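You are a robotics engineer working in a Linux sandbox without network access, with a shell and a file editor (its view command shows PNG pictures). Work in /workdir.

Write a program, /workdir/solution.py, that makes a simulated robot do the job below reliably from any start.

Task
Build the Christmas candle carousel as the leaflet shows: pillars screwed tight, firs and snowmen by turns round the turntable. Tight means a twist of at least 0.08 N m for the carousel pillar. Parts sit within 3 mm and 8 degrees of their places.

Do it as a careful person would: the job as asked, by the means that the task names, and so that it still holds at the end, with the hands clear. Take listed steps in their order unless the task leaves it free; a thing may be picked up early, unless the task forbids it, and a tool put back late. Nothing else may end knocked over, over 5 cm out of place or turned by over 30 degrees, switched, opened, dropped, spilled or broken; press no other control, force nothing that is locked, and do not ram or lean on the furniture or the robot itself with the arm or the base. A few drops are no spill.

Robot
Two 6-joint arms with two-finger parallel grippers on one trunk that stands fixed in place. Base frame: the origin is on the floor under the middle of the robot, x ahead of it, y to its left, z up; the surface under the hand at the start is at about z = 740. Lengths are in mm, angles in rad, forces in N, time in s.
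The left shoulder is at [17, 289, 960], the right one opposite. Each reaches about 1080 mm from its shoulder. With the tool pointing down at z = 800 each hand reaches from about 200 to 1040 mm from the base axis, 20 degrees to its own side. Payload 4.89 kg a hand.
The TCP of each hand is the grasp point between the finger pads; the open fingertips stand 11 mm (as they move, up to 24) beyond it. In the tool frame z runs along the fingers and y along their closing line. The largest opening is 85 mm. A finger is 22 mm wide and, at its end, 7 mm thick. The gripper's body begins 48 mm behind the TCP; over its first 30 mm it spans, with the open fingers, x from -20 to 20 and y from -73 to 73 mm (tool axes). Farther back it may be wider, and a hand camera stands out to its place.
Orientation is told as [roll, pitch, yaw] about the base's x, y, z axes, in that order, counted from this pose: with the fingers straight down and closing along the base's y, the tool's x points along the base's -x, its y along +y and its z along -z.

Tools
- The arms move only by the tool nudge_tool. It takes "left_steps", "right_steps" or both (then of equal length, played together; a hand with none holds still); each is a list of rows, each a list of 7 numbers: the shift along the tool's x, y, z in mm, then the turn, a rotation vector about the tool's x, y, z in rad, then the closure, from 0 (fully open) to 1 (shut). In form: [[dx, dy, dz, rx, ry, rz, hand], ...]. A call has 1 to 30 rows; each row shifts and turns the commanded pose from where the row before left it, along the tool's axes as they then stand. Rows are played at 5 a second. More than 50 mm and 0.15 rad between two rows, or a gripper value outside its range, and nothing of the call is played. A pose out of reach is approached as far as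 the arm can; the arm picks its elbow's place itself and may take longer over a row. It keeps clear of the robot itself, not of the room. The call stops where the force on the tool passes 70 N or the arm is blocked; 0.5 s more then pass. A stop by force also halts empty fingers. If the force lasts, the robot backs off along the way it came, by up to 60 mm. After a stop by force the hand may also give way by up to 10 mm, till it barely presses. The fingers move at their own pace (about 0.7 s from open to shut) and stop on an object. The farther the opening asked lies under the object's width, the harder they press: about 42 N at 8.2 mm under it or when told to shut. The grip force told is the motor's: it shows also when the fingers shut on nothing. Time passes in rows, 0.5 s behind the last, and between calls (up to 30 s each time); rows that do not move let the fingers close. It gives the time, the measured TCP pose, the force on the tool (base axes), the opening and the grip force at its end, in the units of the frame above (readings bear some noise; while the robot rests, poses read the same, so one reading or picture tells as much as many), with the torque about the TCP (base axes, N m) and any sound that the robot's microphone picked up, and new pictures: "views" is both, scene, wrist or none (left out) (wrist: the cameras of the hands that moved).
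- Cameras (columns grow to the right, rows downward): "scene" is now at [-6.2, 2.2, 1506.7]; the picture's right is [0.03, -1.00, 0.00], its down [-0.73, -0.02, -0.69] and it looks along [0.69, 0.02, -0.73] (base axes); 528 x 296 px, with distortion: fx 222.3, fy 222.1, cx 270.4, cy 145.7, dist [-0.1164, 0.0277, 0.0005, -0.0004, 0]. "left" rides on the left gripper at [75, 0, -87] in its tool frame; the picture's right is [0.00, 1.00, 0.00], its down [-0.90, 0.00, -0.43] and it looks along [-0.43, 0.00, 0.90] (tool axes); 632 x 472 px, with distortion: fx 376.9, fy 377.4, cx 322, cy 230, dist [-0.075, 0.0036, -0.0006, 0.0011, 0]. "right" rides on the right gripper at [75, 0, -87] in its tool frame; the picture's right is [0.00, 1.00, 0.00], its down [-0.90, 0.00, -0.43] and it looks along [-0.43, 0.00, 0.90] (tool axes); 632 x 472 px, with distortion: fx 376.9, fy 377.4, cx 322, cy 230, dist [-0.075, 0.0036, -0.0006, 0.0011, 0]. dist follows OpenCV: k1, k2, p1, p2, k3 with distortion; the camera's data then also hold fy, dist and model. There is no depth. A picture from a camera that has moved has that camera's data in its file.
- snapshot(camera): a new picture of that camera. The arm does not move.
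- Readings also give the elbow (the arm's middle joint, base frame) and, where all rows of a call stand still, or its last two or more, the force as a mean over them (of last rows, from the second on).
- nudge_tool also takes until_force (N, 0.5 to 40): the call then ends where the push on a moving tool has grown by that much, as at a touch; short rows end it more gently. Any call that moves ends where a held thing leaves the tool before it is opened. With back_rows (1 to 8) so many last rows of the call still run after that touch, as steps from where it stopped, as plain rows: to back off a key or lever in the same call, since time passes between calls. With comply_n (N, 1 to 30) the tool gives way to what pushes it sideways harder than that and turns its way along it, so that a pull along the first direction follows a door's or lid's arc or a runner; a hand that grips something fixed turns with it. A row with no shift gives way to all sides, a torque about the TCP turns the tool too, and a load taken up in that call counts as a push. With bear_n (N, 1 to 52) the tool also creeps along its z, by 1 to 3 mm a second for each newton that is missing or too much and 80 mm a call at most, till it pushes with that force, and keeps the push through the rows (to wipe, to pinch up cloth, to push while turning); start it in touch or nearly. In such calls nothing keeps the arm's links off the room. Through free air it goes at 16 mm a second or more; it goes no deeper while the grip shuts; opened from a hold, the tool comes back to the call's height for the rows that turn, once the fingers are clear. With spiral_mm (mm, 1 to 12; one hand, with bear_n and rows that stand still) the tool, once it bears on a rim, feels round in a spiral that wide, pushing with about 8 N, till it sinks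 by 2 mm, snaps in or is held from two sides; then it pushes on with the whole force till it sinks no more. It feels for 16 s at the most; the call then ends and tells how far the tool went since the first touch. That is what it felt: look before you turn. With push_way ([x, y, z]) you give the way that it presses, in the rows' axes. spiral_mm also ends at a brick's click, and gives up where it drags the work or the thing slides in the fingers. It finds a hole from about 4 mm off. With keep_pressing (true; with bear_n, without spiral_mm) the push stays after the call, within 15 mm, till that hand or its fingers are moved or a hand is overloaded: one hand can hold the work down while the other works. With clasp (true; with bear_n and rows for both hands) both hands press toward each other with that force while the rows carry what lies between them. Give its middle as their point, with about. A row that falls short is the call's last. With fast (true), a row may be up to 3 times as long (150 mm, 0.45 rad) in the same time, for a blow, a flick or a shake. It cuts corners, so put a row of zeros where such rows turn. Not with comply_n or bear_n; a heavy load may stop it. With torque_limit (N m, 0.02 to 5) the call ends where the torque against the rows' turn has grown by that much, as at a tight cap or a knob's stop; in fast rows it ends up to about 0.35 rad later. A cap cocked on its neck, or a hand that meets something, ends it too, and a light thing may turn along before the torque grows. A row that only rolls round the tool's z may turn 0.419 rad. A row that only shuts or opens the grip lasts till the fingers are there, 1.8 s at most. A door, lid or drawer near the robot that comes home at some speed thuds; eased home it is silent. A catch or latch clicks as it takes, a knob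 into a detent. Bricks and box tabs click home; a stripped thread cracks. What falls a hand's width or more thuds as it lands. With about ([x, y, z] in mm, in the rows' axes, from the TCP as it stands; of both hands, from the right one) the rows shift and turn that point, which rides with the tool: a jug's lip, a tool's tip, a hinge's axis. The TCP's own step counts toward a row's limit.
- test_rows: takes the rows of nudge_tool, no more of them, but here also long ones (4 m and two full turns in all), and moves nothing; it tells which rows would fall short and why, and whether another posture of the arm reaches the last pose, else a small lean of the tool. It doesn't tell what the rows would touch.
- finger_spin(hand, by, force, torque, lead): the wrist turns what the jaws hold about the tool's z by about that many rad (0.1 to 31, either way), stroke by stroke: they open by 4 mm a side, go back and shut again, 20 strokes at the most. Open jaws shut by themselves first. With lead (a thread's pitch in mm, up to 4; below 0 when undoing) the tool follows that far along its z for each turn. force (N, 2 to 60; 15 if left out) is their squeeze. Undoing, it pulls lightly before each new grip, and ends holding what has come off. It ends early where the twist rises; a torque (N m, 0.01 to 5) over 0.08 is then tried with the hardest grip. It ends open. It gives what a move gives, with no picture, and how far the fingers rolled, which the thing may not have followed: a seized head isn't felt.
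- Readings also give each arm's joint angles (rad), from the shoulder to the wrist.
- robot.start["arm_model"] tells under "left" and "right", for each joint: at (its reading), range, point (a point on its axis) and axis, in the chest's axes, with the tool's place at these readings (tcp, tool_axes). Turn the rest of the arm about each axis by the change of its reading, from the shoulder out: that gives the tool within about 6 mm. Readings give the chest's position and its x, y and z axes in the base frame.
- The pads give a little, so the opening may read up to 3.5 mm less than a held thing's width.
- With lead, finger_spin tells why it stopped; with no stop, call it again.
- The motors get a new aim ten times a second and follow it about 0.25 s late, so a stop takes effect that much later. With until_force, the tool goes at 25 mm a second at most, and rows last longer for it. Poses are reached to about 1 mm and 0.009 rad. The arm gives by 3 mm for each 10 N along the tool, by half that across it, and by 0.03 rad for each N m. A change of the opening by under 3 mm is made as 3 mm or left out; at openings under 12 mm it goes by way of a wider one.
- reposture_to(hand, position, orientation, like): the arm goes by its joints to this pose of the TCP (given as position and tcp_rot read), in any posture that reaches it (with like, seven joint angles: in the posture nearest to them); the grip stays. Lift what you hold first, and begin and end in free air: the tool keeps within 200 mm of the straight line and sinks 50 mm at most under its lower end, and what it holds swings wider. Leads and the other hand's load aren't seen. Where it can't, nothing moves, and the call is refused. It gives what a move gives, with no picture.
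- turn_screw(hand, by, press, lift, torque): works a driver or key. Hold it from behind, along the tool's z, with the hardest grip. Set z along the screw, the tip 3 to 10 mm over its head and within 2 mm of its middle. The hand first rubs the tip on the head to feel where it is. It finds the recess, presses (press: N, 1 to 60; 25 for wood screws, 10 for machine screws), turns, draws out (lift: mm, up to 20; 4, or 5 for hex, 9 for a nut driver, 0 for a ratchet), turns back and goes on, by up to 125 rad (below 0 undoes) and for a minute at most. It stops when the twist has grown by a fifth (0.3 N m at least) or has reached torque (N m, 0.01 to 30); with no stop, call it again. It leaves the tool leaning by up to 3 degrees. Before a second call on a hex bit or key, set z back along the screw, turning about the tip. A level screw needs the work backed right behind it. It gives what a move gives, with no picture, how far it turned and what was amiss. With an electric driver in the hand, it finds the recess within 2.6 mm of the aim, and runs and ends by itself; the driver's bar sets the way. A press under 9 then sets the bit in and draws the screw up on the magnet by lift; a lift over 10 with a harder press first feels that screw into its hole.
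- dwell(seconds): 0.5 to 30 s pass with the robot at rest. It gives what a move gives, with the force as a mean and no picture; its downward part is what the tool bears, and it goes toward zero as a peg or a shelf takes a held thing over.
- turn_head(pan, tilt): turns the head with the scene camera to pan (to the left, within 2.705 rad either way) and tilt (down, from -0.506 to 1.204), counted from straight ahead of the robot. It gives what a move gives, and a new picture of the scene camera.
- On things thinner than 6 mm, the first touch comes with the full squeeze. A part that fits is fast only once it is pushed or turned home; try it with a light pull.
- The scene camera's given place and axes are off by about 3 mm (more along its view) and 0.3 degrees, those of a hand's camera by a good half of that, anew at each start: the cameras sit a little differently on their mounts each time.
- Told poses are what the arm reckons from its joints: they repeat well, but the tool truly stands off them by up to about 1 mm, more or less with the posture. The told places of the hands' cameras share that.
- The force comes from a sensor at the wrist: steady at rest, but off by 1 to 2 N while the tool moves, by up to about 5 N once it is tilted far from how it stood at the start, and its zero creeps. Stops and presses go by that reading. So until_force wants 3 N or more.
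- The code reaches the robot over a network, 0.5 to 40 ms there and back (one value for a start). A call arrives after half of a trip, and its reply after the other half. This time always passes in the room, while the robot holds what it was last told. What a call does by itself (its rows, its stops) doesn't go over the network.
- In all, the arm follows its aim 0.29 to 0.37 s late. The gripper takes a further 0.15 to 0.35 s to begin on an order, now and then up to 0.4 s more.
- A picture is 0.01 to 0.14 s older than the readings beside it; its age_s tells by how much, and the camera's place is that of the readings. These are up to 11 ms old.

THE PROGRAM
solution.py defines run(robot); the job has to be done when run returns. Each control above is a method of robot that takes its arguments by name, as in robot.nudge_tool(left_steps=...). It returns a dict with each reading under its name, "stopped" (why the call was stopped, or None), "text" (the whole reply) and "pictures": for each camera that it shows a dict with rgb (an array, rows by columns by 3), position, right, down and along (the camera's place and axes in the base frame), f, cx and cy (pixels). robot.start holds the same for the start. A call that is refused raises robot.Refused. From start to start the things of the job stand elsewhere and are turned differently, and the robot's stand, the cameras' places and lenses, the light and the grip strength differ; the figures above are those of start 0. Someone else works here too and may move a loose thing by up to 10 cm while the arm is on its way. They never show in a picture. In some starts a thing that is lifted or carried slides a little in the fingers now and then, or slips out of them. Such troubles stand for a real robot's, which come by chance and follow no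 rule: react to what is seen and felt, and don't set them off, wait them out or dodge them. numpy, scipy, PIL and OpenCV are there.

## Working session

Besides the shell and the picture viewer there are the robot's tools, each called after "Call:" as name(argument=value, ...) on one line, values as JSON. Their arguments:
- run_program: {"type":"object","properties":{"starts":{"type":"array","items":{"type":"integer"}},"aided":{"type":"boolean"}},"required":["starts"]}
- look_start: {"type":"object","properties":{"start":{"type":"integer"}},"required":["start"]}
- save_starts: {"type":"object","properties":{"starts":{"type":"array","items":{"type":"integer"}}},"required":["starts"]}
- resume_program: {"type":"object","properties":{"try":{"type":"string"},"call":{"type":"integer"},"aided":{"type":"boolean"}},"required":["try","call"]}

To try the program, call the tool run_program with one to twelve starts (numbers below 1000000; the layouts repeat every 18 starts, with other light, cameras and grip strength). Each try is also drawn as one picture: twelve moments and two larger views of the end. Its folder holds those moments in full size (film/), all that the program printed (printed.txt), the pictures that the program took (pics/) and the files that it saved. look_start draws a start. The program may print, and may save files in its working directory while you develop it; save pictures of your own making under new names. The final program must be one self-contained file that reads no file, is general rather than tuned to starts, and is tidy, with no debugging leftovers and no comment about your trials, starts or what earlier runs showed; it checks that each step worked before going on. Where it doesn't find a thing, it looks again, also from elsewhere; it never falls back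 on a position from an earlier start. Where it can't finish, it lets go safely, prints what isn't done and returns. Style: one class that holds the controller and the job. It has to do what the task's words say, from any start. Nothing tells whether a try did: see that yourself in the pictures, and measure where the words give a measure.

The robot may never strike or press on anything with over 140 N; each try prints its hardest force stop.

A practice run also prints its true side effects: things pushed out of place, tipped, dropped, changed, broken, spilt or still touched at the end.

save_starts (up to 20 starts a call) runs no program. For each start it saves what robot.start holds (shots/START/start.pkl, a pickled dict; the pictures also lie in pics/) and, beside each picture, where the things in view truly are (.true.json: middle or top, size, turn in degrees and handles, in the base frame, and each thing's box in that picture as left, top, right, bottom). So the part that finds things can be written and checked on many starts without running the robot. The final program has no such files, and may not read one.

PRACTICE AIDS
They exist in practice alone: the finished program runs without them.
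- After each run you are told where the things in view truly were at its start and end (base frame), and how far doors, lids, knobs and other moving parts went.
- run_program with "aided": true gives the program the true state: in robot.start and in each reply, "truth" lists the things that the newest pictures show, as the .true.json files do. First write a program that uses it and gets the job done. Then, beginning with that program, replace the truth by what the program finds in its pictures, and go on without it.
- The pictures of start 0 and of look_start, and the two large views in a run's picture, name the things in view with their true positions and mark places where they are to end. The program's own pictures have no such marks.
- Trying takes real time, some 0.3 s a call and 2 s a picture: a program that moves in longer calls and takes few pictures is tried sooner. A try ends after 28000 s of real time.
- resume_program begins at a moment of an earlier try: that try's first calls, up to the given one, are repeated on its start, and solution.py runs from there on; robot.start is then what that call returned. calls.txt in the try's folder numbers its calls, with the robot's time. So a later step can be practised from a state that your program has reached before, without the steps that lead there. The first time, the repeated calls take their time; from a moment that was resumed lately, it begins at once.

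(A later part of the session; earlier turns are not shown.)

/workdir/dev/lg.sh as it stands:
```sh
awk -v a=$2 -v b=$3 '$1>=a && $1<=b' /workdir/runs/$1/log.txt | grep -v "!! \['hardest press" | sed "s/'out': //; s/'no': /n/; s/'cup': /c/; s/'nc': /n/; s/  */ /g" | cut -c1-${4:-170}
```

```bash
cd /workdir && cat > dev/pyaw.py <<'E'
import sys,json,numpy as np
for r in sys.argv[1:]:
    hist={}
    for l in open(r+'/pics.jsonl'):
        d=json.loads(l); T=d['truth'] or []
        b=[t for t in T if 'base' in t['name']]
        if not b: continue
        for t in T:
            if 'pillar' in t['name'] and 757<t['foot_top_z'][0]<763 and t['tilt']<2 and d['held']!='pillar':
                rel=(t['yaw']-b[0]['yaw']+180)%360-180
                h=hist.setdefault(t['name'],[])
                if not h or abs(h[-1][1]-rel)>1.1 or h[-1][2]!=t['foot_top_z'][0]: h.append((d['n'],rel,t['foot_top_z'][0]))
    print(r[-3:],list(hist.values()))
E
python3 dev/pyaw.py runs/025_start*; python3 - <<'E'
import json
l=open('/workdir/runs/025_start161/pics.jsonl').readlines()[20]
print([t for t in json.loads(l)['truth'] if 'pillar' in t['name'] or 'base' in t['name']])
E
```

```text
144 [[(50, 8.0, 762.0), (88, 11.0, 758.0), (178, -49.0, 762.0), (181, 12.0, 758.0), (181, -49.0, 762.0), (215, 12.0, 758.0), (215, -49.0, 758.0), (219, 12.0, 758.0), (219, -49.0, 758.0), (224, 12.0, 758.0), (224, -49.0, 758.0), (231, 12.0, 758.0), (231, -49.0, 758.0), (233, 12.0, 758.0), (233, -49.0, 758.0), (235, 12.0, 758.0), (235, -49.0, 758.0), (237, 12.0, 758.0), (237, -49.0, 758.0), (241, 12.0, 758.0), (241, -49.0, 758.0), (243, 12.0, 758.0), (243, -49.0, 758.0), (245, 12.0, 758.0), (245, -49.0, 758.0), (247, 12.0, 758.0), (247, -49.0, 758.0), (249, 12.0, 758.0), (249, -49.0, 758.0), (251, 12.0, 758.0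), (251, -49.0, 758.0), (253, 12.0, 758.0), (253, -49.0, 758.0), (255, 12.0, 758.0), (255, -49.0, 758.0), (257, 12.0, 758.0), (257, -49.0, 758.0), (259, 12.0, 758.0), (259, -49.0, 758.0), (262, 12.0, 758.0), (262, -49.0, 758.0), (267, 12.0, 758.0), (267, -49.0, 758.0), (274, 12.0, 758.0), (274, -49.0, 758.0), (280, 12.0, 758.0), (280, -49.0, 758.0), (282, 12.0, 758.0), (282, -49.0, 758.0), (287, 12.0, 758.0), (287, -49.0, 758.0), (290, 12.0, 758.0), (290, -49.0, 758.0), (295, 12.0, 758.0), (295, -49.0, 758.0), (297, 12.0, 758.0), (297, -49.0, 758.0), (302, 12.0, 758.0), (302, -49.0, 758.0), (305, 12.0, 758.0), (305, -49.0, 758.0), (313, 12.0, 758.0), (313, -49.0, 758.0), (316, 12.0, 758.0), (316, -49.0, 758.0), (321, 12.0, 758.0), (321, -49.0, 758.0), (323, 12.0, 758.0), (323, -49.0, 758.0), (329, 12.0, 758.0), (329, -49.0, 758.0), (332, 12.0, 758.0), (332, -49.0, 758.0), (342, 12.0, 758.0), (342, -49.0, 758.0), (345, 12.0, 758.0), (345, -49.0, 758.0), (350, 12.0, 758.0), (350, -49.0, 758.0), (353, 12.0, 758.0), (353, -49.0, 758.0), (358, 12.0, 758.0), (358, -49.0, 758.0), (361, 12.0, 758.0), (361, -49.0, 758.0), (369, 12.0, 758.0), (369, -49.0, 758.0), (372, 12.0, 758.0), (372, -49.0, 758.0), (377, 12.0, 758.0), (377, -49.0, 758.0), (379, 12.0, 758.0), (379, -49.0, 758.0), (386, 12.0, 758.0), (386, -49.0, 758.0), (389, 12.0, 758.0), (389, -49.0, 758.0), (395, 12.0, 758.0), (395, -49.0, 758.0), (397, 12.0, 758.0), (397, -49.0, 758.0), (403, 12.0, 758.0), (403, -49.0, 758.0), (406, 12.0, 758.0), (406, -49.0, 758.0), (411, 12.0, 758.0), (411, -49.0, 758.0), (413, 12.0, 758.0), (413, -49.0, 758.0), (419, 12.0, 758.0), (419, -49.0, 758.0), (423, 12.0, 758.0), (423, -49.0, 758.0), (429, 12.0, 758.0), (429, -49.0, 758.0), (431, 12.0, 758.0), (431, -49.0, 758.0), (436, 12.0, 758.0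), (436, -49.0, 758.0), (440, 12.0, 758.0), (440, -49.0, 758.0), (445, 12.0, 758.0), (445, -49.0, 758.0), (447, 12.0, 758.0), (447, -49.0, 758.0), (452, 12.0, 758.0), (452, -49.0, 758.0), (455, 12.0, 758.0), (455, -49.0, 758.0), (460, 12.0, 758.0), (460, -49.0, 758.0), (462, 12.0, 758.0), (462, -49.0, 758.0), (470, 12.0, 758.0), (470, -49.0, 758.0), (473, 12.0, 758.0), (473, -49.0, 758.0), (478, 12.0, 758.0), (478, -49.0, 758.0), (480, 12.0, 758.0), (480, -49.0, 758.0), (485, 12.0, 758.0), (485, -49.0, 758.0), (489, 12.0, 758.0), (489, -49.0, 758.0), (494, 12.0, 758.0), (494, -49.0, 758.0), (497, 12.0, 758.0), (497, -49.0, 758.0), (505, 11.0, 758.0), (505, -50.0, 758.0), (508, 11.0, 758.0), (508, -50.0, 758.0), (511, 11.0, 758.0), (511, -50.0, 758.0), (516, 11.0, 758.0), (516, -50.0, 758.0), (518, 11.0, 758.0), (518, -50.0, 758.0), (524, 11.0, 758.0), (524, -50.0, 758.0), (528, 11.0, 758.0), (528, -50.0, 758.0), (530, 11.0, 758.0), (530, -50.0, 758.0), (532, 11.0, 758.0), (532, -50.0, 758.0)]]
145 [[(50, 13.0, 762.0), (87, 14.0, 758.0), (104, -11.0, 762.0), (107, 14.0, 758.0), (107, -11.0, 762.0), (151, 14.0, 758.0), (151, -10.0, 758.0), (155, 14.0, 758.0), (155, -10.0, 758.0), (161, 14.0, 758.0), (161, -10.0, 758.0), (169, 14.0, 758.0), (169, -10.0, 758.0), (171, 14.0, 758.0), (171, -10.0, 758.0), (173, 14.0, 758.0), (173, -10.0, 758.0), (175, 14.0, 758.0), (175, -10.0, 758.0), (179, 14.0, 758.0), (179, -10.0, 758.0), (181, 14.0, 758.0), (181, -10.0, 758.0), (183, 14.0, 758.0), (183, -10.0, 758.0), (185, 14.0, 758.0), (185, -10.0, 758.0), (188, 14.0, 758.0), (188, -10.0, 758.0), (190, 14.0, 758.0), (190, -10.0, 758.0), (192, 14.0, 758.0), (192, -10.0, 758.0), (194, 14.0, 758.0), (194, -10.0, 758.0), (196, 14.0, 758.0), (196, -10.0, 758.0), (198, 14.0, 758.0), (198, -10.0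, 758.0), (201, 14.0, 758.0), (201, -10.0, 758.0), (209, 14.0, 758.0), (209, -10.0, 758.0), (212, 14.0, 758.0), (212, -10.0, 758.0), (218, 14.0, 758.0), (218, -10.0, 758.0), (220, 14.0, 758.0), (220, -10.0, 758.0), (225, 14.0, 758.0), (225, -10.0, 758.0), (228, 14.0, 758.0), (228, -10.0, 758.0), (237, 14.0, 758.0), (237, -10.0, 758.0), (240, 14.0, 758.0), (240, -10.0, 758.0), (245, 14.0, 758.0), (245, -10.0, 758.0), (247, 14.0, 758.0), (247, -10.0, 758.0), (252, 14.0, 758.0), (252, -10.0, 758.0), (255, 14.0, 758.0), (255, -10.0, 758.0), (263, 14.0, 758.0), (263, -10.0, 758.0), (266, 14.0, 758.0), (266, -10.0, 758.0), (272, 14.0, 758.0), (272, -10.0, 758.0), (274, 14.0, 758.0), (274, -10.0, 758.0), (279, 14.0, 758.0), (279, -10.0, 758.0), (282, 14.0, 758.0), (282, -10.0, 758.0), (290, 14.0, 758.0), (290, -10.0, 758.0), (294, 14.0, 758.0), (294, -10.0, 758.0), (299, 14.0, 758.0), (299, -10.0, 758.0), (301, 14.0, 758.0), (301, -10.0, 758.0), (306, 14.0, 758.0), (306, -10.0, 758.0), (310, 14.0, 758.0), (310, -10.0, 758.0), (316, 14.0, 758.0), (316, -10.0, 758.0), (318, 14.0, 758.0), (318, -10.0, 758.0), (325, 15.0, 758.0), (325, -9.0, 758.0), (329, 15.0, 758.0), (329, -9.0, 758.0), (334, 15.0, 758.0), (334, -9.0, 758.0), (336, 15.0, 758.0), (336, -9.0, 758.0), (341, 15.0, 758.0), (341, -9.0, 758.0), (345, 15.0, 758.0), (345, -9.0, 758.0), (350, 15.0, 758.0), (350, -9.0, 758.0), (352, 15.0, 758.0), (352, -9.0, 758.0), (357, 15.0, 758.0), (357, -9.0, 758.0), (361, 15.0, 758.0), (361, -9.0, 758.0), (366, 15.0, 758.0), (366, -9.0, 758.0), (368, 15.0, 758.0), (368, -9.0, 758.0), (374, 15.0, 758.0), (374, -9.0, 758.0), (377, 15.0, 758.0), (377, -9.0, 758.0), (382, 15.0, 758.0), (382, -9.0, 758.0), (390, 15.0, 758.0), (390, -9.0, 758.0), (392, 15.0, 758.0), (392, -9.0, 758.0), (394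, 15.0, 758.0), (394, -9.0, 758.0), (396, 15.0, 758.0), (396, -9.0, 758.0), (400, 15.0, 758.0), (400, -9.0, 758.0), (402, 15.0, 758.0), (402, -9.0, 758.0), (404, 15.0, 758.0), (404, -9.0, 758.0), (406, 15.0, 758.0), (406, -9.0, 758.0), (409, 15.0, 758.0), (409, -9.0, 758.0), (411, 15.0, 758.0), (411, -9.0, 758.0), (413, 15.0, 758.0), (413, -9.0, 758.0), (415, 15.0, 758.0), (415, -9.0, 758.0), (417, 15.0, 758.0), (417, -9.0, 758.0), (419, 15.0, 758.0), (419, -9.0, 758.0), (421, 15.0, 758.0), (421, -9.0, 758.0), (423, 15.0, 758.0), (423, -9.0, 758.0), (425, 15.0, 758.0), (425, -9.0, 758.0), (428, 15.0, 758.0), (428, -9.0, 758.0), (435, 15.0, 758.0), (435, -9.0, 758.0), (442, 15.0, 758.0), (442, -9.0, 758.0), (444, 15.0, 758.0), (444, -9.0, 758.0), (446, 15.0, 758.0), (446, -9.0, 758.0), (448, 15.0, 758.0), (448, -9.0, 758.0), (451, 15.0, 758.0), (451, -9.0, 758.0), (453, 15.0, 758.0), (453, -9.0, 758.0), (455, 15.0, 758.0), (455, -9.0, 758.0), (457, 15.0, 758.0), (457, -9.0, 758.0), (460, 15.0, 758.0), (460, -9.0, 758.0), (462, 15.0, 758.0), (462, -9.0, 758.0), (464, 15.0, 758.0), (464, -9.0, 758.0), (466, 15.0, 758.0), (466, -9.0, 758.0), (468, 15.0, 758.0), (468, -9.0, 758.0), (470, 15.0, 758.0), (470, -9.0, 758.0), (473, 15.0, 758.0), (473, -9.0, 758.0), (479, 15.0, 758.0), (479, -9.0, 758.0), (482, 15.0, 758.0), (482, -9.0, 758.0), (492, 15.0, 758.0), (492, -9.0, 758.0), (495, 15.0, 758.0), (495, -9.0, 758.0), (501, 15.0, 758.0), (501, -9.0, 758.0), (503, 15.0, 758.0), (503, -9.0, 758.0), (510, 15.0, 758.0), (510, -9.0, 758.0), (513, 15.0, 758.0), (513, -9.0, 758.0), (515, 15.0, 758.0), (515, -9.0, 758.0), (517, 15.0, 758.0), (517, -9.0, 758.0), (519, 15.0, 758.0), (519, -9.0, 758.0), (522, 15.0, 758.0), (522, -9.0, 758.0), (524, 15.0, 758.0), (524, -9.0, 758.0), (526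, 15.0, 758.0), (526, -9.0, 758.0), (528, 15.0, 758.0), (528, -9.0, 758.0), (531, 15.0, 758.0), (531, -9.0, 758.0), (533, 15.0, 758.0), (533, -9.0, 758.0), (535, 15.0, 758.0), (535, -9.0, 758.0), (537, 15.0, 758.0), (537, -9.0, 758.0), (539, 15.0, 758.0), (539, -9.0, 758.0), (541, 15.0, 758.0), (541, -9.0, 758.0), (543, 15.0, 758.0), (543, -9.0, 758.0), (545, 15.0, 758.0), (545, -9.0, 758.0), (547, 15.0, 758.0), (547, -9.0, 758.0), (549, 15.0, 758.0), (549, -9.0, 758.0), (552, 15.0, 758.0), (552, -9.0, 758.0), (554, 15.0, 758.0), (554, -9.0, 758.0), (556, 15.0, 758.0), (556, -9.0, 758.0), (558, 15.0, 758.0), (558, -9.0, 758.0), (561, 15.0, 758.0), (561, -9.0, 758.0), (563, 15.0, 758.0), (563, -9.0, 758.0), (565, 15.0, 758.0), (565, -9.0, 758.0), (567, 15.0, 758.0), (567, -9.0, 758.0), (569, 15.0, 758.0), (569, -9.0, 758.0), (571, 15.0, 758.0), (571, -9.0, 758.0), (573, 15.0, 758.0), (573, -9.0, 758.0), (575, 15.0, 758.0), (575, -9.0, 758.0), (577, 15.0, 758.0), (577, -9.0, 758.0), (579, 15.0, 758.0), (579, -9.0, 758.0), (582, 15.0, 758.0), (582, -9.0, 758.0), (584, 15.0, 758.0), (584, -9.0, 758.0), (586, 15.0, 758.0), (586, -9.0, 758.0), (588, 15.0, 758.0), (588, -9.0, 758.0), (591, 15.0, 758.0), (591, -9.0, 758.0), (593, 15.0, 758.0), (593, -9.0, 758.0), (595, 15.0, 758.0), (595, -9.0, 758.0), (597, 15.0, 758.0), (597, -9.0, 758.0), (599, 15.0, 758.0), (599, -9.0, 758.0), (601, 15.0, 758.0), (601, -9.0, 758.0), (603, 15.0, 758.0), (603, -9.0, 758.0), (605, 15.0, 758.0), (605, -9.0, 758.0), (607, 15.0, 758.0), (607, -9.0, 758.0), (609, 15.0, 758.0), (609, -9.0, 758.0), (612, 15.0, 758.0), (612, -9.0, 758.0), (614, 15.0, 758.0), (614, -9.0, 758.0), (616, 15.0, 758.0), (616, -9.0, 758.0), (618, 15.0, 758.0), (618, -9.0, 758.0), (621, 15.0, 758.0), (621, -9.0, 758.0), (623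, 15.0, 758.0), (623, -9.0, 758.0), (625, 15.0, 758.0), (625, -9.0, 758.0), (627, 15.0, 758.0), (627, -9.0, 758.0), (629, 15.0, 758.0), (629, -9.0, 758.0), (631, 15.0, 758.0), (631, -9.0, 758.0), (633, 15.0, 758.0), (633, -9.0, 758.0), (635, 15.0, 758.0), (635, -9.0, 758.0), (637, 15.0, 758.0), (637, -9.0, 758.0), (639, 15.0, 758.0), (639, -9.0, 758.0), (642, 15.0, 758.0), (642, -9.0, 758.0), (644, 15.0, 758.0), (644, -9.0, 758.0), (646, 15.0, 758.0), (646, -9.0, 758.0), (648, 15.0, 758.0), (648, -9.0, 758.0), (651, 15.0, 758.0), (651, -9.0, 758.0), (653, 15.0, 758.0), (653, -9.0, 758.0), (655, 15.0, 758.0), (655, -9.0, 758.0), (657, 15.0, 758.0), (657, -9.0, 758.0), (659, 15.0, 758.0), (659, -9.0, 758.0), (661, 15.0, 758.0), (661, -9.0, 758.0), (663, 15.0, 758.0), (663, -9.0, 758.0), (665, 15.0, 758.0), (665, -9.0, 758.0), (667, 15.0, 758.0), (667, -9.0, 758.0), (669, 15.0, 758.0), (669, -9.0, 758.0), (672, 15.0, 758.0), (672, -9.0, 758.0), (674, 15.0, 758.0), (674, -9.0, 758.0), (676, 15.0, 758.0), (676, -9.0, 758.0), (678, 15.0, 758.0), (678, -9.0, 758.0), (681, 15.0, 758.0), (681, -9.0, 758.0), (683, 15.0, 758.0), (683, -9.0, 758.0), (685, 15.0, 758.0), (685, -9.0, 758.0), (687, 15.0, 758.0), (687, -9.0, 758.0), (689, 15.0, 758.0), (689, -9.0, 758.0), (691, 15.0, 758.0), (691, -9.0, 758.0), (693, 15.0, 758.0), (693, -9.0, 758.0), (695, 15.0, 758.0), (695, -9.0, 758.0), (697, 15.0, 758.0), (697, -9.0, 758.0), (699, 15.0, 758.0), (699, -9.0, 758.0), (702, 15.0, 758.0), (702, -9.0, 758.0), (704, 15.0, 758.0), (704, -9.0, 758.0), (706, 15.0, 758.0), (706, -9.0, 758.0), (708, 15.0, 758.0), (708, -9.0, 758.0), (711, 15.0, 758.0), (711, -9.0, 758.0), (713, 15.0, 758.0), (713, -9.0, 758.0), (715, 15.0, 758.0), (715, -9.0, 758.0), (717, 15.0, 758.0), (717, -9.0, 758.0), (719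, 15.0, 758.0), (719, -9.0, 758.0), (721, 15.0, 758.0), (721, -9.0, 758.0)]]
146 [[(49, -127.0, 762.0), (92, -125.0, 758.0), (426, 54.0, 762.0), (429, -126.0, 758.0), (429, 54.0, 762.0), (463, -125.0, 758.0), (463, 54.0, 758.0), (466, -125.0, 758.0), (466, 54.0, 758.0), (471, -125.0, 758.0), (471, 54.0, 758.0), (478, -125.0, 758.0), (478, 54.0, 758.0), (480, -125.0, 758.0), (480, 54.0, 758.0), (482, -125.0, 758.0), (482, 54.0, 758.0), (484, -125.0, 758.0), (484, 54.0, 758.0), (487, -125.0, 758.0), (487, 54.0, 758.0), (489, -125.0, 758.0), (489, 54.0, 758.0), (491, -125.0, 758.0), (491, 54.0, 758.0), (493, -125.0, 758.0), (493, 54.0, 758.0), (496, -125.0, 758.0), (496, 54.0, 758.0), (498, -125.0, 758.0), (498, 54.0, 758.0), (500, -125.0, 758.0), (500, 54.0, 758.0), (503, -125.0, 758.0), (503, 54.0, 758.0), (505, -125.0, 758.0), (505, 54.0, 758.0), (507, -125.0, 758.0), (507, 54.0, 758.0), (510, -125.0, 758.0), (510, 54.0, 758.0), (521, -125.0, 758.0), (521, 54.0, 758.0), (526, -125.0, 758.0), (526, 54.0, 758.0), (528, -125.0, 758.0), (528, 54.0, 758.0), (535, -125.0, 758.0), (535, 54.0, 758.0), (538, -125.0, 758.0), (538, 54.0, 758.0), (546, -125.0, 758.0), (546, 54.0, 758.0), (549, -125.0, 758.0), (549, 54.0, 758.0), (556, -125.0, 758.0), (556, 54.0, 758.0), (558, -125.0, 758.0), (558, 54.0, 758.0), (563, -125.0, 758.0), (563, 54.0, 758.0), (566, -125.0, 758.0), (566, 54.0, 758.0), (574, -125.0, 758.0), (574, 54.0, 758.0), (577, -125.0, 758.0), (577, 54.0, 758.0), (582, -125.0, 758.0), (582, 54.0, 758.0), (584, -125.0, 758.0), (584, 54.0, 758.0), (590, -125.0, 758.0), (590, 54.0, 758.0), (593, -125.0, 758.0), (593, 54.0, 758.0), (601, -125.0, 758.0), (601, 54.0, 758.0), (604, -125.0, 758.0), (604, 54.0, 758.0), (609, -125.0, 758.0), (609, 54.0, 758.0), (611, -125.0, 758.0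), (611, 54.0, 758.0), (616, -125.0, 758.0), (616, 54.0, 758.0), (619, -125.0, 758.0), (619, 54.0, 758.0), (627, -125.0, 758.0), (627, 54.0, 758.0), (630, -125.0, 758.0), (630, 54.0, 758.0), (636, -125.0, 758.0), (636, 54.0, 758.0), (638, -125.0, 758.0), (638, 54.0, 758.0), (644, -125.0, 758.0), (644, 54.0, 758.0), (648, -125.0, 758.0), (648, 54.0, 758.0), (653, -125.0, 758.0), (653, 54.0, 758.0), (656, -125.0, 758.0), (656, 54.0, 758.0), (662, -125.0, 758.0), (662, 54.0, 758.0), (666, -125.0, 758.0), (666, 54.0, 758.0), (671, -125.0, 758.0), (671, 54.0, 758.0), (673, -125.0, 758.0), (673, 54.0, 758.0), (679, -125.0, 758.0), (679, 54.0, 758.0), (683, -125.0, 758.0), (683, 54.0, 758.0), (688, -125.0, 758.0), (688, 54.0, 758.0), (690, -125.0, 758.0), (690, 54.0, 758.0), (696, -125.0, 758.0), (696, 54.0, 758.0), (700, -125.0, 758.0), (700, 54.0, 758.0), (705, -125.0, 758.0), (705, 54.0, 758.0), (707, -125.0, 758.0), (707, 54.0, 758.0), (712, -125.0, 758.0), (712, 54.0, 758.0), (716, -125.0, 758.0), (716, 54.0, 758.0), (722, -125.0, 758.0), (722, 54.0, 758.0), (729, -125.0, 758.0), (729, 54.0, 758.0), (731, -125.0, 758.0), (731, 54.0, 758.0), (733, -125.0, 758.0), (733, 54.0, 758.0), (735, -125.0, 758.0), (735, 54.0, 758.0), (739, -125.0, 758.0), (739, 54.0, 758.0), (741, -125.0, 758.0), (741, 54.0, 758.0), (743, -125.0, 758.0), (743, 54.0, 758.0), (745, -125.0, 758.0), (745, 54.0, 758.0), (748, -125.0, 758.0), (748, 54.0, 758.0), (750, -125.0, 758.0), (750, 54.0, 758.0), (752, -125.0, 758.0), (752, 54.0, 758.0), (754, -125.0, 758.0), (754, 54.0, 758.0), (756, -125.0, 758.0), (756, 54.0, 758.0), (758, -125.0, 758.0), (758, 54.0, 758.0), (761, -125.0, 758.0), (761, 54.0, 758.0), (763, -125.0, 758.0), (763, 54.0, 758.0), (765, -125.0, 758.0), (765, 54.0, 758.0), (769, -125.0,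 758.0), (769, 54.0, 758.0), (774, -125.0, 758.0), (774, 54.0, 758.0), (776, -125.0, 758.0), (776, 54.0, 758.0), (784, -125.0, 758.0), (784, 54.0, 758.0), (787, -125.0, 758.0), (787, 54.0, 758.0), (789, -125.0, 758.0), (789, 54.0, 758.0), (791, -125.0, 758.0), (791, 54.0, 758.0), (794, -125.0, 758.0), (794, 54.0, 758.0), (799, -125.0, 758.0), (799, 54.0, 758.0), (806, -125.0, 758.0), (806, 54.0, 758.0), (808, -125.0, 758.0), (808, 54.0, 758.0), (810, -125.0, 758.0), (810, 54.0, 758.0), (812, -125.0, 758.0), (812, 54.0, 758.0), (815, -125.0, 758.0), (815, 54.0, 758.0), (817, -125.0, 758.0), (817, 54.0, 758.0), (819, -125.0, 758.0), (819, 54.0, 758.0), (821, -125.0, 758.0), (821, 54.0, 758.0), (824, -125.0, 758.0), (824, 54.0, 758.0), (826, -125.0, 758.0), (826, 54.0, 758.0), (828, -125.0, 758.0), (828, 54.0, 758.0), (830, -125.0, 758.0), (830, 54.0, 758.0), (832, -125.0, 758.0), (832, 54.0, 758.0), (834, -125.0, 758.0), (834, 54.0, 758.0), (837, -125.0, 758.0), (837, 54.0, 758.0), (843, -125.0, 758.0), (843, 54.0, 758.0), (850, -125.0, 758.0), (850, 54.0, 758.0), (857, -125.0, 758.0), (857, 54.0, 758.0), (859, -125.0, 758.0), (859, 54.0, 758.0), (865, -125.0, 758.0), (865, 54.0, 758.0), (868, -125.0, 758.0), (868, 54.0, 758.0), (874, -125.0, 758.0), (874, 54.0, 758.0), (876, -125.0, 758.0), (876, 54.0, 758.0), (883, -126.0, 758.0), (883, 54.0, 758.0), (886, -126.0, 758.0), (886, 54.0, 758.0), (889, -126.0, 758.0), (889, 54.0, 758.0), (894, -126.0, 758.0), (894, 54.0, 758.0), (896, -126.0, 758.0), (896, 54.0, 758.0), (901, -126.0, 758.0), (901, 54.0, 758.0), (904, -126.0, 758.0), (904, 54.0, 758.0), (906, -126.0, 758.0), (906, 54.0, 758.0), (908, -126.0, 758.0), (908, 54.0, 758.0)]]
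< truncated lines 4-8 >
..., 758.0), (200, -8.0, 758.0), (200, 3.0, 758.0), (202, -8.0, 758.0), (202, 3.0, 758.0), (206, -8.0, 758.0), (206, 3.0, 758.0), (208, -8.0, 758.0), (208, 3.0, 758.0), (210, -8.0, 758.0), (210, 3.0, 758.0), (212, -8.0, 758.0), (212, 3.0, 758.0), (214, -8.0, 758.0), (214, 3.0, 758.0), (216, -8.0, 758.0), (216, 3.0, 758.0), (218, -8.0, 758.0), (218, 3.0, 758.0), (221, -8.0, 758.0), (221, 3.0, 758.0), (223, -8.0, 758.0), (223, 3.0, 758.0), (225, -8.0, 758.0), (225, 3.0, 758.0), (227, -8.0, 758.0), (227, 3.0, 758.0), (229, -8.0, 758.0), (229, 3.0, 758.0), (231, -8.0, 758.0), (231, 3.0, 758.0), (234, -8.0, 758.0), (234, 3.0, 758.0), (242, -8.0, 758.0), (242, 3.0, 758.0), (245, -8.0, 758.0), (245, 3.0, 758.0), (255, -8.0, 758.0), (255, 3.0, 758.0), (258, -8.0, 758.0), (258, 3.0, 758.0), (263, -8.0, 758.0), (263, 3.0, 758.0), (265, -8.0, 758.0), (265, 3.0, 758.0), (270, -8.0, 758.0), (270, 3.0, 758.0), (273, -8.0, 758.0), (273, 3.0, 758.0), (281, -8.0, 758.0), (281, 3.0, 758.0), (285, -8.0, 758.0), (285, 3.0, 758.0), (290, -8.0, 758.0), (290, 3.0, 758.0), (292, -8.0, 758.0), (292, 3.0, 758.0), (297, -8.0, 758.0), (297, 3.0, 758.0), (300, -8.0, 758.0), (300, 3.0, 758.0), (308, -8.0, 758.0), (308, 3.0, 758.0), (311, -8.0, 758.0), (311, 3.0, 758.0), (316, -8.0, 758.0), (316, 3.0, 758.0), (318, -8.0, 758.0), (318, 3.0, 758.0), (325, -8.0, 758.0), (325, 3.0, 758.0), (328, -8.0, 758.0), (328, 3.0, 758.0), (336, -8.0, 758.0), (336, 3.0, 758.0), (339, -8.0, 758.0), (339, 3.0, 758.0), (346, -8.0, 758.0), (346, 3.0, 758.0), (348, -8.0, 758.0), (348, 3.0, 758.0), (356, -8.0, 758.0), (356, 3.0, 758.0), (360, -8.0, 758.0), (360, 3.0, 758.0), (367, -8.0, 758.0), (367, 3.0, 758.0), (370, -8.0, 758.0), (370, 3.0, 758.0), (375, -8.0, 758.0), (375, 3.0, 758.0), (379, -8.0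, 758.0), (379, 3.0, 758.0), (386, -8.0, 758.0), (386, 3.0, 758.0), (388, -8.0, 758.0), (388, 3.0, 758.0), (395, -8.0, 758.0), (395, 3.0, 758.0), (399, -8.0, 758.0), (399, 3.0, 758.0), (404, -8.0, 758.0), (404, 3.0, 758.0), (411, -8.0, 758.0), (411, 3.0, 758.0), (413, -8.0, 758.0), (413, 3.0, 758.0), (415, -8.0, 758.0), (415, 3.0, 758.0), (417, -8.0, 758.0), (417, 3.0, 758.0), (421, -8.0, 758.0), (421, 3.0, 758.0), (423, -8.0, 758.0), (423, 3.0, 758.0), (425, -8.0, 758.0), (425, 3.0, 758.0), (427, -8.0, 758.0), (427, 3.0, 758.0), (429, -8.0, 758.0), (429, 3.0, 758.0), (431, -8.0, 758.0), (431, 3.0, 758.0), (433, -8.0, 758.0), (433, 3.0, 758.0), (435, -8.0, 758.0), (435, 3.0, 758.0), (437, -8.0, 758.0), (437, 3.0, 758.0), (439, -8.0, 758.0), (439, 3.0, 758.0), (443, -8.0, 758.0), (443, 3.0, 758.0), (448, -8.0, 758.0), (448, 3.0, 758.0), (450, -8.0, 758.0), (450, 3.0, 758.0), (455, -8.0, 758.0), (455, 3.0, 758.0), (459, -8.0, 758.0), (459, 3.0, 758.0), (464, -8.0, 758.0), (464, 3.0, 758.0), (466, -8.0, 758.0), (466, 3.0, 758.0), (471, -8.0, 758.0), (471, 3.0, 758.0), (474, -8.0, 758.0), (474, 3.0, 758.0), (479, -8.0, 758.0), (479, 3.0, 758.0), (487, -8.0, 758.0), (487, 3.0, 758.0), (489, -8.0, 758.0), (489, 3.0, 758.0), (491, -8.0, 758.0), (491, 3.0, 758.0), (493, -8.0, 758.0), (493, 3.0, 758.0), (497, -8.0, 758.0), (497, 3.0, 758.0), (499, -8.0, 758.0), (499, 3.0, 758.0), (501, -8.0, 758.0), (501, 3.0, 758.0), (503, -8.0, 758.0), (503, 3.0, 758.0), (505, -8.0, 758.0), (505, 3.0, 758.0), (507, -8.0, 758.0), (507, 3.0, 758.0), (509, -8.0, 758.0), (509, 3.0, 758.0), (512, -8.0, 758.0), (512, 3.0, 758.0), (514, -8.0, 758.0), (514, 3.0, 758.0), (516, -8.0, 758.0), (516, 3.0, 758.0), (520, -8.0, 758.0), (520, 3.0, 758.0), (527, -8.0, 758.0), (527, 3.0, 758.0), (529, -8.0, 758.0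), (529, 3.0, 758.0), (538, -8.0, 758.0), (538, 3.0, 758.0), (541, -8.0, 758.0), (541, 3.0, 758.0), (546, -8.0, 758.0), (546, 3.0, 758.0), (553, -8.0, 758.0), (553, 3.0, 758.0), (555, -8.0, 758.0), (555, 3.0, 758.0), (557, -8.0, 758.0), (557, 3.0, 758.0), (559, -8.0, 758.0), (559, 3.0, 758.0), (563, -8.0, 758.0), (563, 3.0, 758.0), (565, -8.0, 758.0), (565, 3.0, 758.0), (567, -8.0, 758.0), (567, 3.0, 758.0), (569, -8.0, 758.0), (569, 3.0, 758.0), (571, -8.0, 758.0), (571, 3.0, 758.0), (573, -8.0, 758.0), (573, 3.0, 758.0), (575, -8.0, 758.0), (575, 3.0, 758.0), (578, -8.0, 758.0), (578, 3.0, 758.0), (580, -8.0, 758.0), (580, 3.0, 758.0), (582, -8.0, 758.0), (582, 3.0, 758.0), (585, -8.0, 758.0), (585, 3.0, 758.0), (591, -8.0, 758.0), (591, 3.0, 758.0), (593, -8.0, 758.0), (593, 3.0, 758.0), (598, -8.0, 758.0), (598, 3.0, 758.0), (601, -8.0, 758.0), (601, 3.0, 758.0), (603, -8.0, 758.0), (603, 3.0, 758.0), (605, -8.0, 758.0), (605, 3.0, 758.0), (607, -8.0, 758.0), (607, 3.0, 758.0), (610, -8.0, 758.0), (610, 3.0, 758.0), (612, -8.0, 758.0), (612, 3.0, 758.0), (614, -8.0, 758.0), (614, 3.0, 758.0), (616, -8.0, 758.0), (616, 3.0, 758.0), (618, -8.0, 758.0), (618, 3.0, 758.0), (620, -8.0, 758.0), (620, 3.0, 758.0), (622, -8.0, 758.0), (622, 3.0, 758.0), (625, -8.0, 758.0), (625, 3.0, 758.0), (627, -8.0, 758.0), (627, 3.0, 758.0), (629, -8.0, 758.0), (629, 3.0, 758.0), (631, -8.0, 758.0), (631, 3.0, 758.0), (633, -8.0, 758.0), (633, 3.0, 758.0), (635, -8.0, 758.0), (635, 3.0, 758.0), (637, -8.0, 758.0), (637, 3.0, 758.0), (640, -8.0, 758.0), (640, 3.0, 758.0), (642, -8.0, 758.0), (642, 3.0, 758.0), (644, -8.0, 758.0), (644, 3.0, 758.0), (646, -8.0, 758.0), (646, 3.0, 758.0), (648, -8.0, 758.0), (648, 3.0, 758.0), (650, -8.0, 758.0), (650, 3.0, 758.0), (652, -8.0, 758.0), (652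, 3.0, 758.0), (655, -8.0, 758.0), (655, 3.0, 758.0), (657, -8.0, 758.0), (657, 3.0, 758.0), (659, -8.0, 758.0), (659, 3.0, 758.0), (661, -8.0, 758.0), (661, 3.0, 758.0), (663, -8.0, 758.0), (663, 3.0, 758.0), (665, -8.0, 758.0), (665, 3.0, 758.0), (667, -8.0, 758.0), (667, 3.0, 758.0), (670, -8.0, 758.0), (670, 3.0, 758.0), (672, -8.0, 758.0), (672, 3.0, 758.0), (674, -8.0, 758.0), (674, 3.0, 758.0), (676, -8.0, 758.0), (676, 3.0, 758.0), (678, -8.0, 758.0), (678, 3.0, 758.0), (680, -8.0, 758.0), (680, 3.0, 758.0), (682, -8.0, 758.0), (682, 3.0, 758.0), (685, -8.0, 758.0), (685, 3.0, 758.0), (687, -8.0, 758.0), (687, 3.0, 758.0), (689, -8.0, 758.0), (689, 3.0, 758.0), (691, -8.0, 758.0), (691, 3.0, 758.0), (693, -8.0, 758.0), (693, 3.0, 758.0), (695, -8.0, 758.0), (695, 3.0, 758.0), (697, -8.0, 758.0), (697, 3.0, 758.0), (700, -8.0, 758.0), (700, 3.0, 758.0), (702, -8.0, 758.0), (702, 3.0, 758.0), (704, -8.0, 758.0), (704, 3.0, 758.0), (706, -8.0, 758.0), (706, 3.0, 758.0), (708, -8.0, 758.0), (708, 3.0, 758.0), (710, -8.0, 758.0), (710, 3.0, 758.0), (712, -8.0, 758.0), (712, 3.0, 758.0), (715, -8.0, 758.0), (715, 3.0, 758.0), (717, -8.0, 758.0), (717, 3.0, 758.0), (719, -8.0, 758.0), (719, 3.0, 758.0), (721, -8.0, 758.0), (721, 3.0, 758.0), (723, -8.0, 758.0), (723, 3.0, 758.0), (725, -8.0, 758.0), (725, 3.0, 758.0), (727, -8.0, 758.0), (727, 3.0, 758.0), (730, -8.0, 758.0), (730, 3.0, 758.0), (732, -8.0, 758.0), (732, 3.0, 758.0), (734, -8.0, 758.0), (734, 3.0, 758.0), (736, -8.0, 758.0), (736, 3.0, 758.0), (738, -8.0, 758.0), (738, 3.0, 758.0), (740, -8.0, 758.0), (740, 3.0, 758.0), (742, -8.0, 758.0), (742, 3.0, 758.0), (745, -8.0, 758.0), (745, 3.0, 758.0), (747, -8.0, 758.0), (747, 3.0, 758.0), (749, -8.0, 758.0), (749, 3.0, 758.0), (751, -8.0, 758.0), (751, 3.0,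 758.0), (753, -8.0, 758.0), (753, 3.0, 758.0), (755, -8.0, 758.0), (755, 3.0, 758.0), (757, -8.0, 758.0), (757, 3.0, 758.0), (760, -8.0, 758.0), (760, 3.0, 758.0), (762, -8.0, 758.0), (762, 3.0, 758.0), (764, -8.0, 758.0), (764, 3.0, 758.0), (766, -8.0, 758.0), (766, 3.0, 758.0), (768, -8.0, 758.0), (768, 3.0, 758.0), (770, -8.0, 758.0), (770, 3.0, 758.0), (772, -8.0, 758.0), (772, 3.0, 758.0), (775, -8.0, 758.0), (775, 3.0, 758.0), (777, -8.0, 758.0), (777, 3.0, 758.0), (779, -8.0, 758.0), (779, 3.0, 758.0), (781, -8.0, 758.0), (781, 3.0, 758.0), (783, -8.0, 758.0), (783, 3.0, 758.0), (785, -8.0, 758.0), (785, 3.0, 758.0), (787, -8.0, 758.0), (787, 3.0, 758.0), (790, -8.0, 758.0), (790, 3.0, 758.0), (792, -8.0, 758.0), (792, 3.0, 758.0), (794, -8.0, 758.0), (794, 3.0, 758.0), (796, -8.0, 758.0), (796, 3.0, 758.0), (798, -8.0, 758.0), (798, 3.0, 758.0), (800, -8.0, 758.0), (800, 3.0, 758.0), (802, -8.0, 758.0), (802, 3.0, 758.0), (805, -8.0, 758.0), (805, 3.0, 758.0), (807, -8.0, 758.0), (807, 3.0, 758.0), (809, -8.0, 758.0), (809, 3.0, 758.0)]]
159 [[(89, 37.0, 762.0), (161, 43.0, 758.0)]]
161 [[(49, -13.0, 762.0), (1081, -12.0, 758.0), (1096, -5.0, 762.0), (1099, -12.0, 758.0), (1099, -5.0, 762.0), (1170, -12.0, 758.0), (1170, -6.0, 758.0), (1174, -12.0, 758.0), (1174, -6.0, 758.0), (1179, -12.0, 758.0), (1179, -6.0, 758.0), (1186, -12.0, 758.0), (1186, -6.0, 758.0), (1188, -12.0, 758.0), (1188, -6.0, 758.0), (1190, -12.0, 758.0), (1190, -6.0, 758.0), (1192, -12.0, 758.0), (1192, -6.0, 758.0), (1196, -12.0, 758.0), (1196, -6.0, 758.0), (1198, -12.0, 758.0), (1198, -6.0, 758.0), (1200, -12.0, 758.0), (1200, -6.0, 758.0), (1202, -12.0, 758.0), (1202, -6.0, 758.0), (1205, -12.0, 758.0), (1205, -6.0, 758.0), (1207, -12.0, 758.0), (1207, -6.0, 758.0), (1209, -12.0, 758.0),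 (1209, -6.0, 758.0), (1211, -12.0, 758.0), (1211, -6.0, 758.0), (1213, -12.0, 758.0), (1213, -6.0, 758.0), (1215, -12.0, 758.0), (1215, -6.0, 758.0), (1219, -12.0, 758.0), (1219, -6.0, 758.0), (1224, -12.0, 758.0), (1224, -6.0, 758.0), (1231, -12.0, 758.0), (1231, -6.0, 758.0), (1233, -12.0, 758.0), (1233, -6.0, 758.0), (1235, -12.0, 758.0), (1235, -6.0, 758.0), (1237, -12.0, 758.0), (1237, -6.0, 758.0), (1241, -12.0, 758.0), (1241, -6.0, 758.0), (1243, -12.0, 758.0), (1243, -6.0, 758.0), (1245, -12.0, 758.0), (1245, -6.0, 758.0), (1247, -12.0, 758.0), (1247, -6.0, 758.0), (1250, -12.0, 758.0), (1250, -6.0, 758.0), (1252, -12.0, 758.0), (1252, -6.0, 758.0), (1254, -12.0, 758.0), (1254, -6.0, 758.0), (1256, -12.0, 758.0), (1256, -6.0, 758.0), (1258, -12.0, 758.0), (1258, -6.0, 758.0), (1260, -12.0, 758.0), (1260, -6.0, 758.0), (1262, -12.0, 758.0), (1262, -6.0, 758.0), (1264, -12.0, 758.0), (1264, -6.0, 758.0), (1266, -12.0, 758.0), (1266, -6.0, 758.0), (1268, -12.0, 758.0), (1268, -6.0, 758.0), (1271, -12.0, 758.0), (1271, -6.0, 758.0), (1273, -12.0, 758.0), (1273, -6.0, 758.0), (1275, -12.0, 758.0), (1275, -6.0, 758.0), (1277, -12.0, 758.0), (1277, -6.0, 758.0), (1280, -12.0, 758.0), (1280, -6.0, 758.0), (1282, -12.0, 758.0), (1282, -6.0, 758.0), (1284, -12.0, 758.0), (1284, -6.0, 758.0), (1286, -12.0, 758.0), (1286, -6.0, 758.0), (1288, -12.0, 758.0), (1288, -6.0, 758.0), (1290, -12.0, 758.0), (1290, -6.0, 758.0), (1292, -12.0, 758.0), (1292, -6.0, 758.0), (1294, -12.0, 758.0), (1294, -6.0, 758.0), (1296, -12.0, 758.0), (1296, -6.0, 758.0), (1298, -12.0, 758.0), (1298, -6.0, 758.0), (1301, -12.0, 758.0), (1301, -6.0, 758.0), (1303, -12.0, 758.0), (1303, -6.0, 758.0), (1305, -12.0, 758.0), (1305, -6.0, 758.0), (1307, -12.0, 758.0), (1307, -6.0, 758.0), (1310, -12.0, 758.0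), (1310, -6.0, 758.0), (1312, -12.0, 758.0), (1312, -6.0, 758.0), (1314, -12.0, 758.0), (1314, -6.0, 758.0), (1316, -12.0, 758.0), (1316, -6.0, 758.0), (1318, -12.0, 758.0), (1318, -6.0, 758.0), (1320, -12.0, 758.0), (1320, -6.0, 758.0), (1322, -12.0, 758.0), (1322, -6.0, 758.0), (1324, -12.0, 758.0), (1324, -6.0, 758.0), (1326, -12.0, 758.0), (1326, -6.0, 758.0), (1328, -12.0, 758.0), (1328, -6.0, 758.0), (1331, -12.0, 758.0), (1331, -6.0, 758.0), (1333, -12.0, 758.0), (1333, -6.0, 758.0), (1335, -12.0, 758.0), (1335, -6.0, 758.0), (1337, -12.0, 758.0), (1337, -6.0, 758.0), (1340, -12.0, 758.0), (1340, -6.0, 758.0), (1342, -12.0, 758.0), (1342, -6.0, 758.0), (1344, -12.0, 758.0), (1344, -6.0, 758.0), (1346, -12.0, 758.0), (1346, -6.0, 758.0), (1348, -12.0, 758.0), (1348, -6.0, 758.0), (1350, -12.0, 758.0), (1350, -6.0, 758.0), (1352, -12.0, 758.0), (1352, -6.0, 758.0), (1354, -12.0, 758.0), (1354, -6.0, 758.0), (1356, -12.0, 758.0), (1356, -6.0, 758.0), (1358, -12.0, 758.0), (1358, -6.0, 758.0), (1361, -12.0, 758.0), (1361, -6.0, 758.0), (1363, -12.0, 758.0), (1363, -6.0, 758.0), (1365, -12.0, 758.0), (1365, -6.0, 758.0), (1367, -12.0, 758.0), (1367, -6.0, 758.0), (1370, -12.0, 758.0), (1370, -6.0, 758.0), (1372, -12.0, 758.0), (1372, -6.0, 758.0), (1374, -12.0, 758.0), (1374, -6.0, 758.0), (1376, -12.0, 758.0), (1376, -6.0, 758.0), (1378, -12.0, 758.0), (1378, -6.0, 758.0), (1380, -12.0, 758.0), (1380, -6.0, 758.0), (1382, -12.0, 758.0), (1382, -6.0, 758.0), (1384, -12.0, 758.0), (1384, -6.0, 758.0), (1386, -12.0, 758.0), (1386, -6.0, 758.0), (1388, -12.0, 758.0), (1388, -6.0, 758.0), (1391, -12.0, 758.0), (1391, -6.0, 758.0), (1393, -12.0, 758.0), (1393, -6.0, 758.0), (1395, -12.0, 758.0), (1395, -6.0, 758.0), (1397, -12.0, 758.0), (1397, -6.0, 758.0), (1400, -12.0,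 758.0), (1400, -6.0, 758.0), (1402, -12.0, 758.0), (1402, -6.0, 758.0), (1404, -12.0, 758.0), (1404, -6.0, 758.0), (1406, -12.0, 758.0), (1406, -6.0, 758.0), (1408, -12.0, 758.0), (1408, -6.0, 758.0), (1410, -12.0, 758.0), (1410, -6.0, 758.0)]]
[{'name': 'carousel base', 'centre': [876.0, 100.0, 755.0], 'size': [184.0, 184.0, 31.0], 'yaw': -97.0, 'tilt': 0, 'foot_top_z': [740.0, 771.0]}, {'name': 'carousel pillar', 'centre': [884.0, 166.0, 837.0], 'size': [25.0, 25.0, 149.0], 'yaw': -110.0, 'tilt': 0, 'foot_top_z': [762.0, 911.0]}, {'name': 'carousel pillar', 'centre': [962.0, 209.0, 814.0], 'size': [25.0, 25.0, 149.0], 'yaw': -97.0, 'tilt': 0, 'foot_top_z': [740.0, 889.0]}]
```

```bash
cd /workdir
rm dev/pyaw.py; cp dev/a_head.py dev/old_a7.py; cp dev/b_class.py dev/old_b7.py
cat > solution.py <<'E'
import numpy as np
def run(robot):
    def go(rows,**k): return robot.nudge_tool(left_steps=[[float(x) for x in r] for r in rows],**k)
    op=(85.3-34.8)/85.8
    def tq(): return robot.dwell(seconds=0.5)['left_ft_torque'][2]
    for press,limit in [(0,.17)]*4+[(3,.17)]*3+[(0,.25)]*3+[(5,.25)]*2:
        r=go([[0,0,0,0,0,0,1]]); f0=r['left_force'][2]; dz=0
        for _ in range(4):
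            if r['left_force'][2]<press-1.5: r=go([[0,0,1,0,0,0,1]]*(2 if press>4 else 1)); dz+=2 if press>4 else 1
        f=r['left_force'][2]; y0=r['left_tcp_rot'][2]
        r=go([[0,0,0,0,0,.045,1]]*11,torque_limit=limit); a=r['left_ft_torque'][2]; went=(y0-r['left_tcp_rot'][2])%(2*np.pi); st=bool(r['stopped']); g=r['left_grip_force']
        b=tq(); go([[0,0,0,0,0,0,op]]); c=tq()
        print('press',press,'lim',limit,'f0 %.1f f %.1f went %.2f'%(f0,f,went),st,'at stop %.3f dwell %.3f zero %.3f grip %.1f'%(a,b,c,g))
        go([[0,0,-dz/4,0,0,-went/4,op]]*4)
E
sed -n 106,110p runs/025_start161/calls.txt | cut -c1-100; sh dev/lg.sh 025_start161 102 111
```

```text
106 216.4 s nudge_tool
107 217.5 s nudge_tool
108 218.7 s nudge_tool
109 219.7 s nudge_tool
110 220.8 s nudge_tool
 102 210.8 twist 1.15 0.84 press 7.1 -0.08
 103 211.8 torque -0.05
 105 214.0 torque 0.0
 111 221.8 twist 0.5 0.04 press 7.1 -0.08
```

Call:
resume_program(try="025_start161", call=107, aided=true)

```text
start 161: the program ran to its end; ended at 321 s after 77 calls; force stops 0; side effects: none; picture: runs/026_start161/film.png
truly, at the start (base frame, mm): carousel base middle [870.0, 59.0, 755.0], turned -97.0 degrees; finial middle [1024.0, -43.0, 754.0], turned -127.0 degrees; finial middle [728.0, 125.0, 754.0], turned -36.0 degrees; carousel turntable middle [915.0, -140.0, 835.0], turned -90.0 degrees; wooden fir middle [814.0, -98.0, 768.0], turned 126.0 degrees; wooden snowman middle [797.0, -224.0, 767.0], turned -118.0 degrees; wooden fir middle [890.0, -234.0, 768.0], turned 149.0 degrees; wooden snowman middle [1025.0, -122.0, 767.0], turned 79.0 degrees; carousel bridge middle [648.0, 55.0, 746.0], turned -80.0 degrees; fan wheel middle [749.0, 348.0,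 760.0], turned 63.0 degrees; short candle middle [751.0, -70.0, 771.0], turned 51.0 degrees; short candle middle [664.0, -77.0, 771.0], turned 161.0 degrees; short candle middle [794.0, -268.0, 771.0], turned 108.0 degrees; short candle middle [746.0, -237.0, 771.0], turned 19.0 degrees; carousel pillar middle [835.0, 198.0, 814.0], turned -110.0 degrees; carousel pillar middle [962.0, 209.0, 814.0], turned -97.0 degrees
truly, at the end (base frame, mm): carousel base middle [875.0, 101.0, 755.0], turned -98.0 degrees; carousel turntable middle [915.0, -140.0, 835.0], turned -90.0 degrees; wooden fir middle [814.0, -98.0, 768.0], turned 126.0 degrees; wooden snowman middle [797.0, -224.0, 767.0], turned -118.0 degrees; wooden fir middle [890.0, -234.0, 768.0], turned 149.0 degrees; wooden snowman middle [1025.0, -122.0, 767.0], turned 79.0 degrees; carousel bridge middle [648.0, 55.0, 746.0], turned -80.0 degrees; fan wheel middle [749.0, 348.0, 760.0], turned 63.0 degrees; short candle middle [751.0, -70.0, 771.0], turned 51.0 degrees; short candle middle [664.0, -77.0, 771.0], turned 161.0 degrees; short candle middle [794.0, -268.0, 771.0], turned 108.0 degrees; short candle middle [746.0, -237.0, 771.0], turned 19.0 degrees; carousel pillar middle [884.0, 167.0, 833.0], turned -110.0 degrees; carousel pillar middle [962.0, 209.0, 814.0], turned -97.0 degrees; carousel leaflet middle [1173.0, -15.0, 873.0], turned -86.0 degrees; card holder middle [695.0, -180.0, 749.0], turned -90.0 degrees
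press 0 lim 0.17 f0 0.2 f 0.2 went 0.02 True at stop -0.100 dwell -0.080 zero 0.000 grip 20.0
press 0 lim 0.17 f0 0.5 f 0.5 went 0.02 True at stop -0.100 dwell -0.090 zero 0.000 grip 19.9
press 0 lim 0.17 f0 -0.1 f -0.1 went 0.02 True at stop -0.100 dwell -0.080 zero 0.000 grip 19.4
press 0 lim 0.17 f0 0.5 f 0.5 went 0.03 True at stop -0.090 dwell -0.080 zero 0.000 grip 19.3
press 3 lim 0.17 f0 0.5 f 2.6 went 0.03 True at stop -0.100 dwell -0.070 zero 0.010 grip 19.9
press 3 lim 0.17 f0 0.3 f 2.3 went 0.02 True at stop -0.100 dwell -0.070 zero 0.000 grip 19.9
press 3 lim 0.17 f0 -0.2 f 2.1 went 0.03 True at stop -0.100 dwell -0.090 zero -0.010 grip 19.4
press 0 lim 0.25 f0 -0.3 f -0.3 went 0.49 False at stop 0.180 dwell 0.160 zero 0.000 grip 19.6
press 0 lim 0.25 f0 0.0 f 0.0 went 0.49 False at stop 0.200 dwell 0.170 zero 0.020 grip 19.5
press 0 lim 0.25 f0 0.6 f 0.6 went 0.48 False at stop 0.200 dwell 0.210 zero 0.020 grip 19.3
press 5 lim 0.25 f0 0.3 f 4.0 went 0.49 False at stop 0.160 dwell 0.170 zero 0.010 grip 20.3
press 5 lim 0.25 f0 0.3 f 3.7 went 0.49 False at stop 0.180 dwell 0.170 zero 0.020 grip 19.9
```

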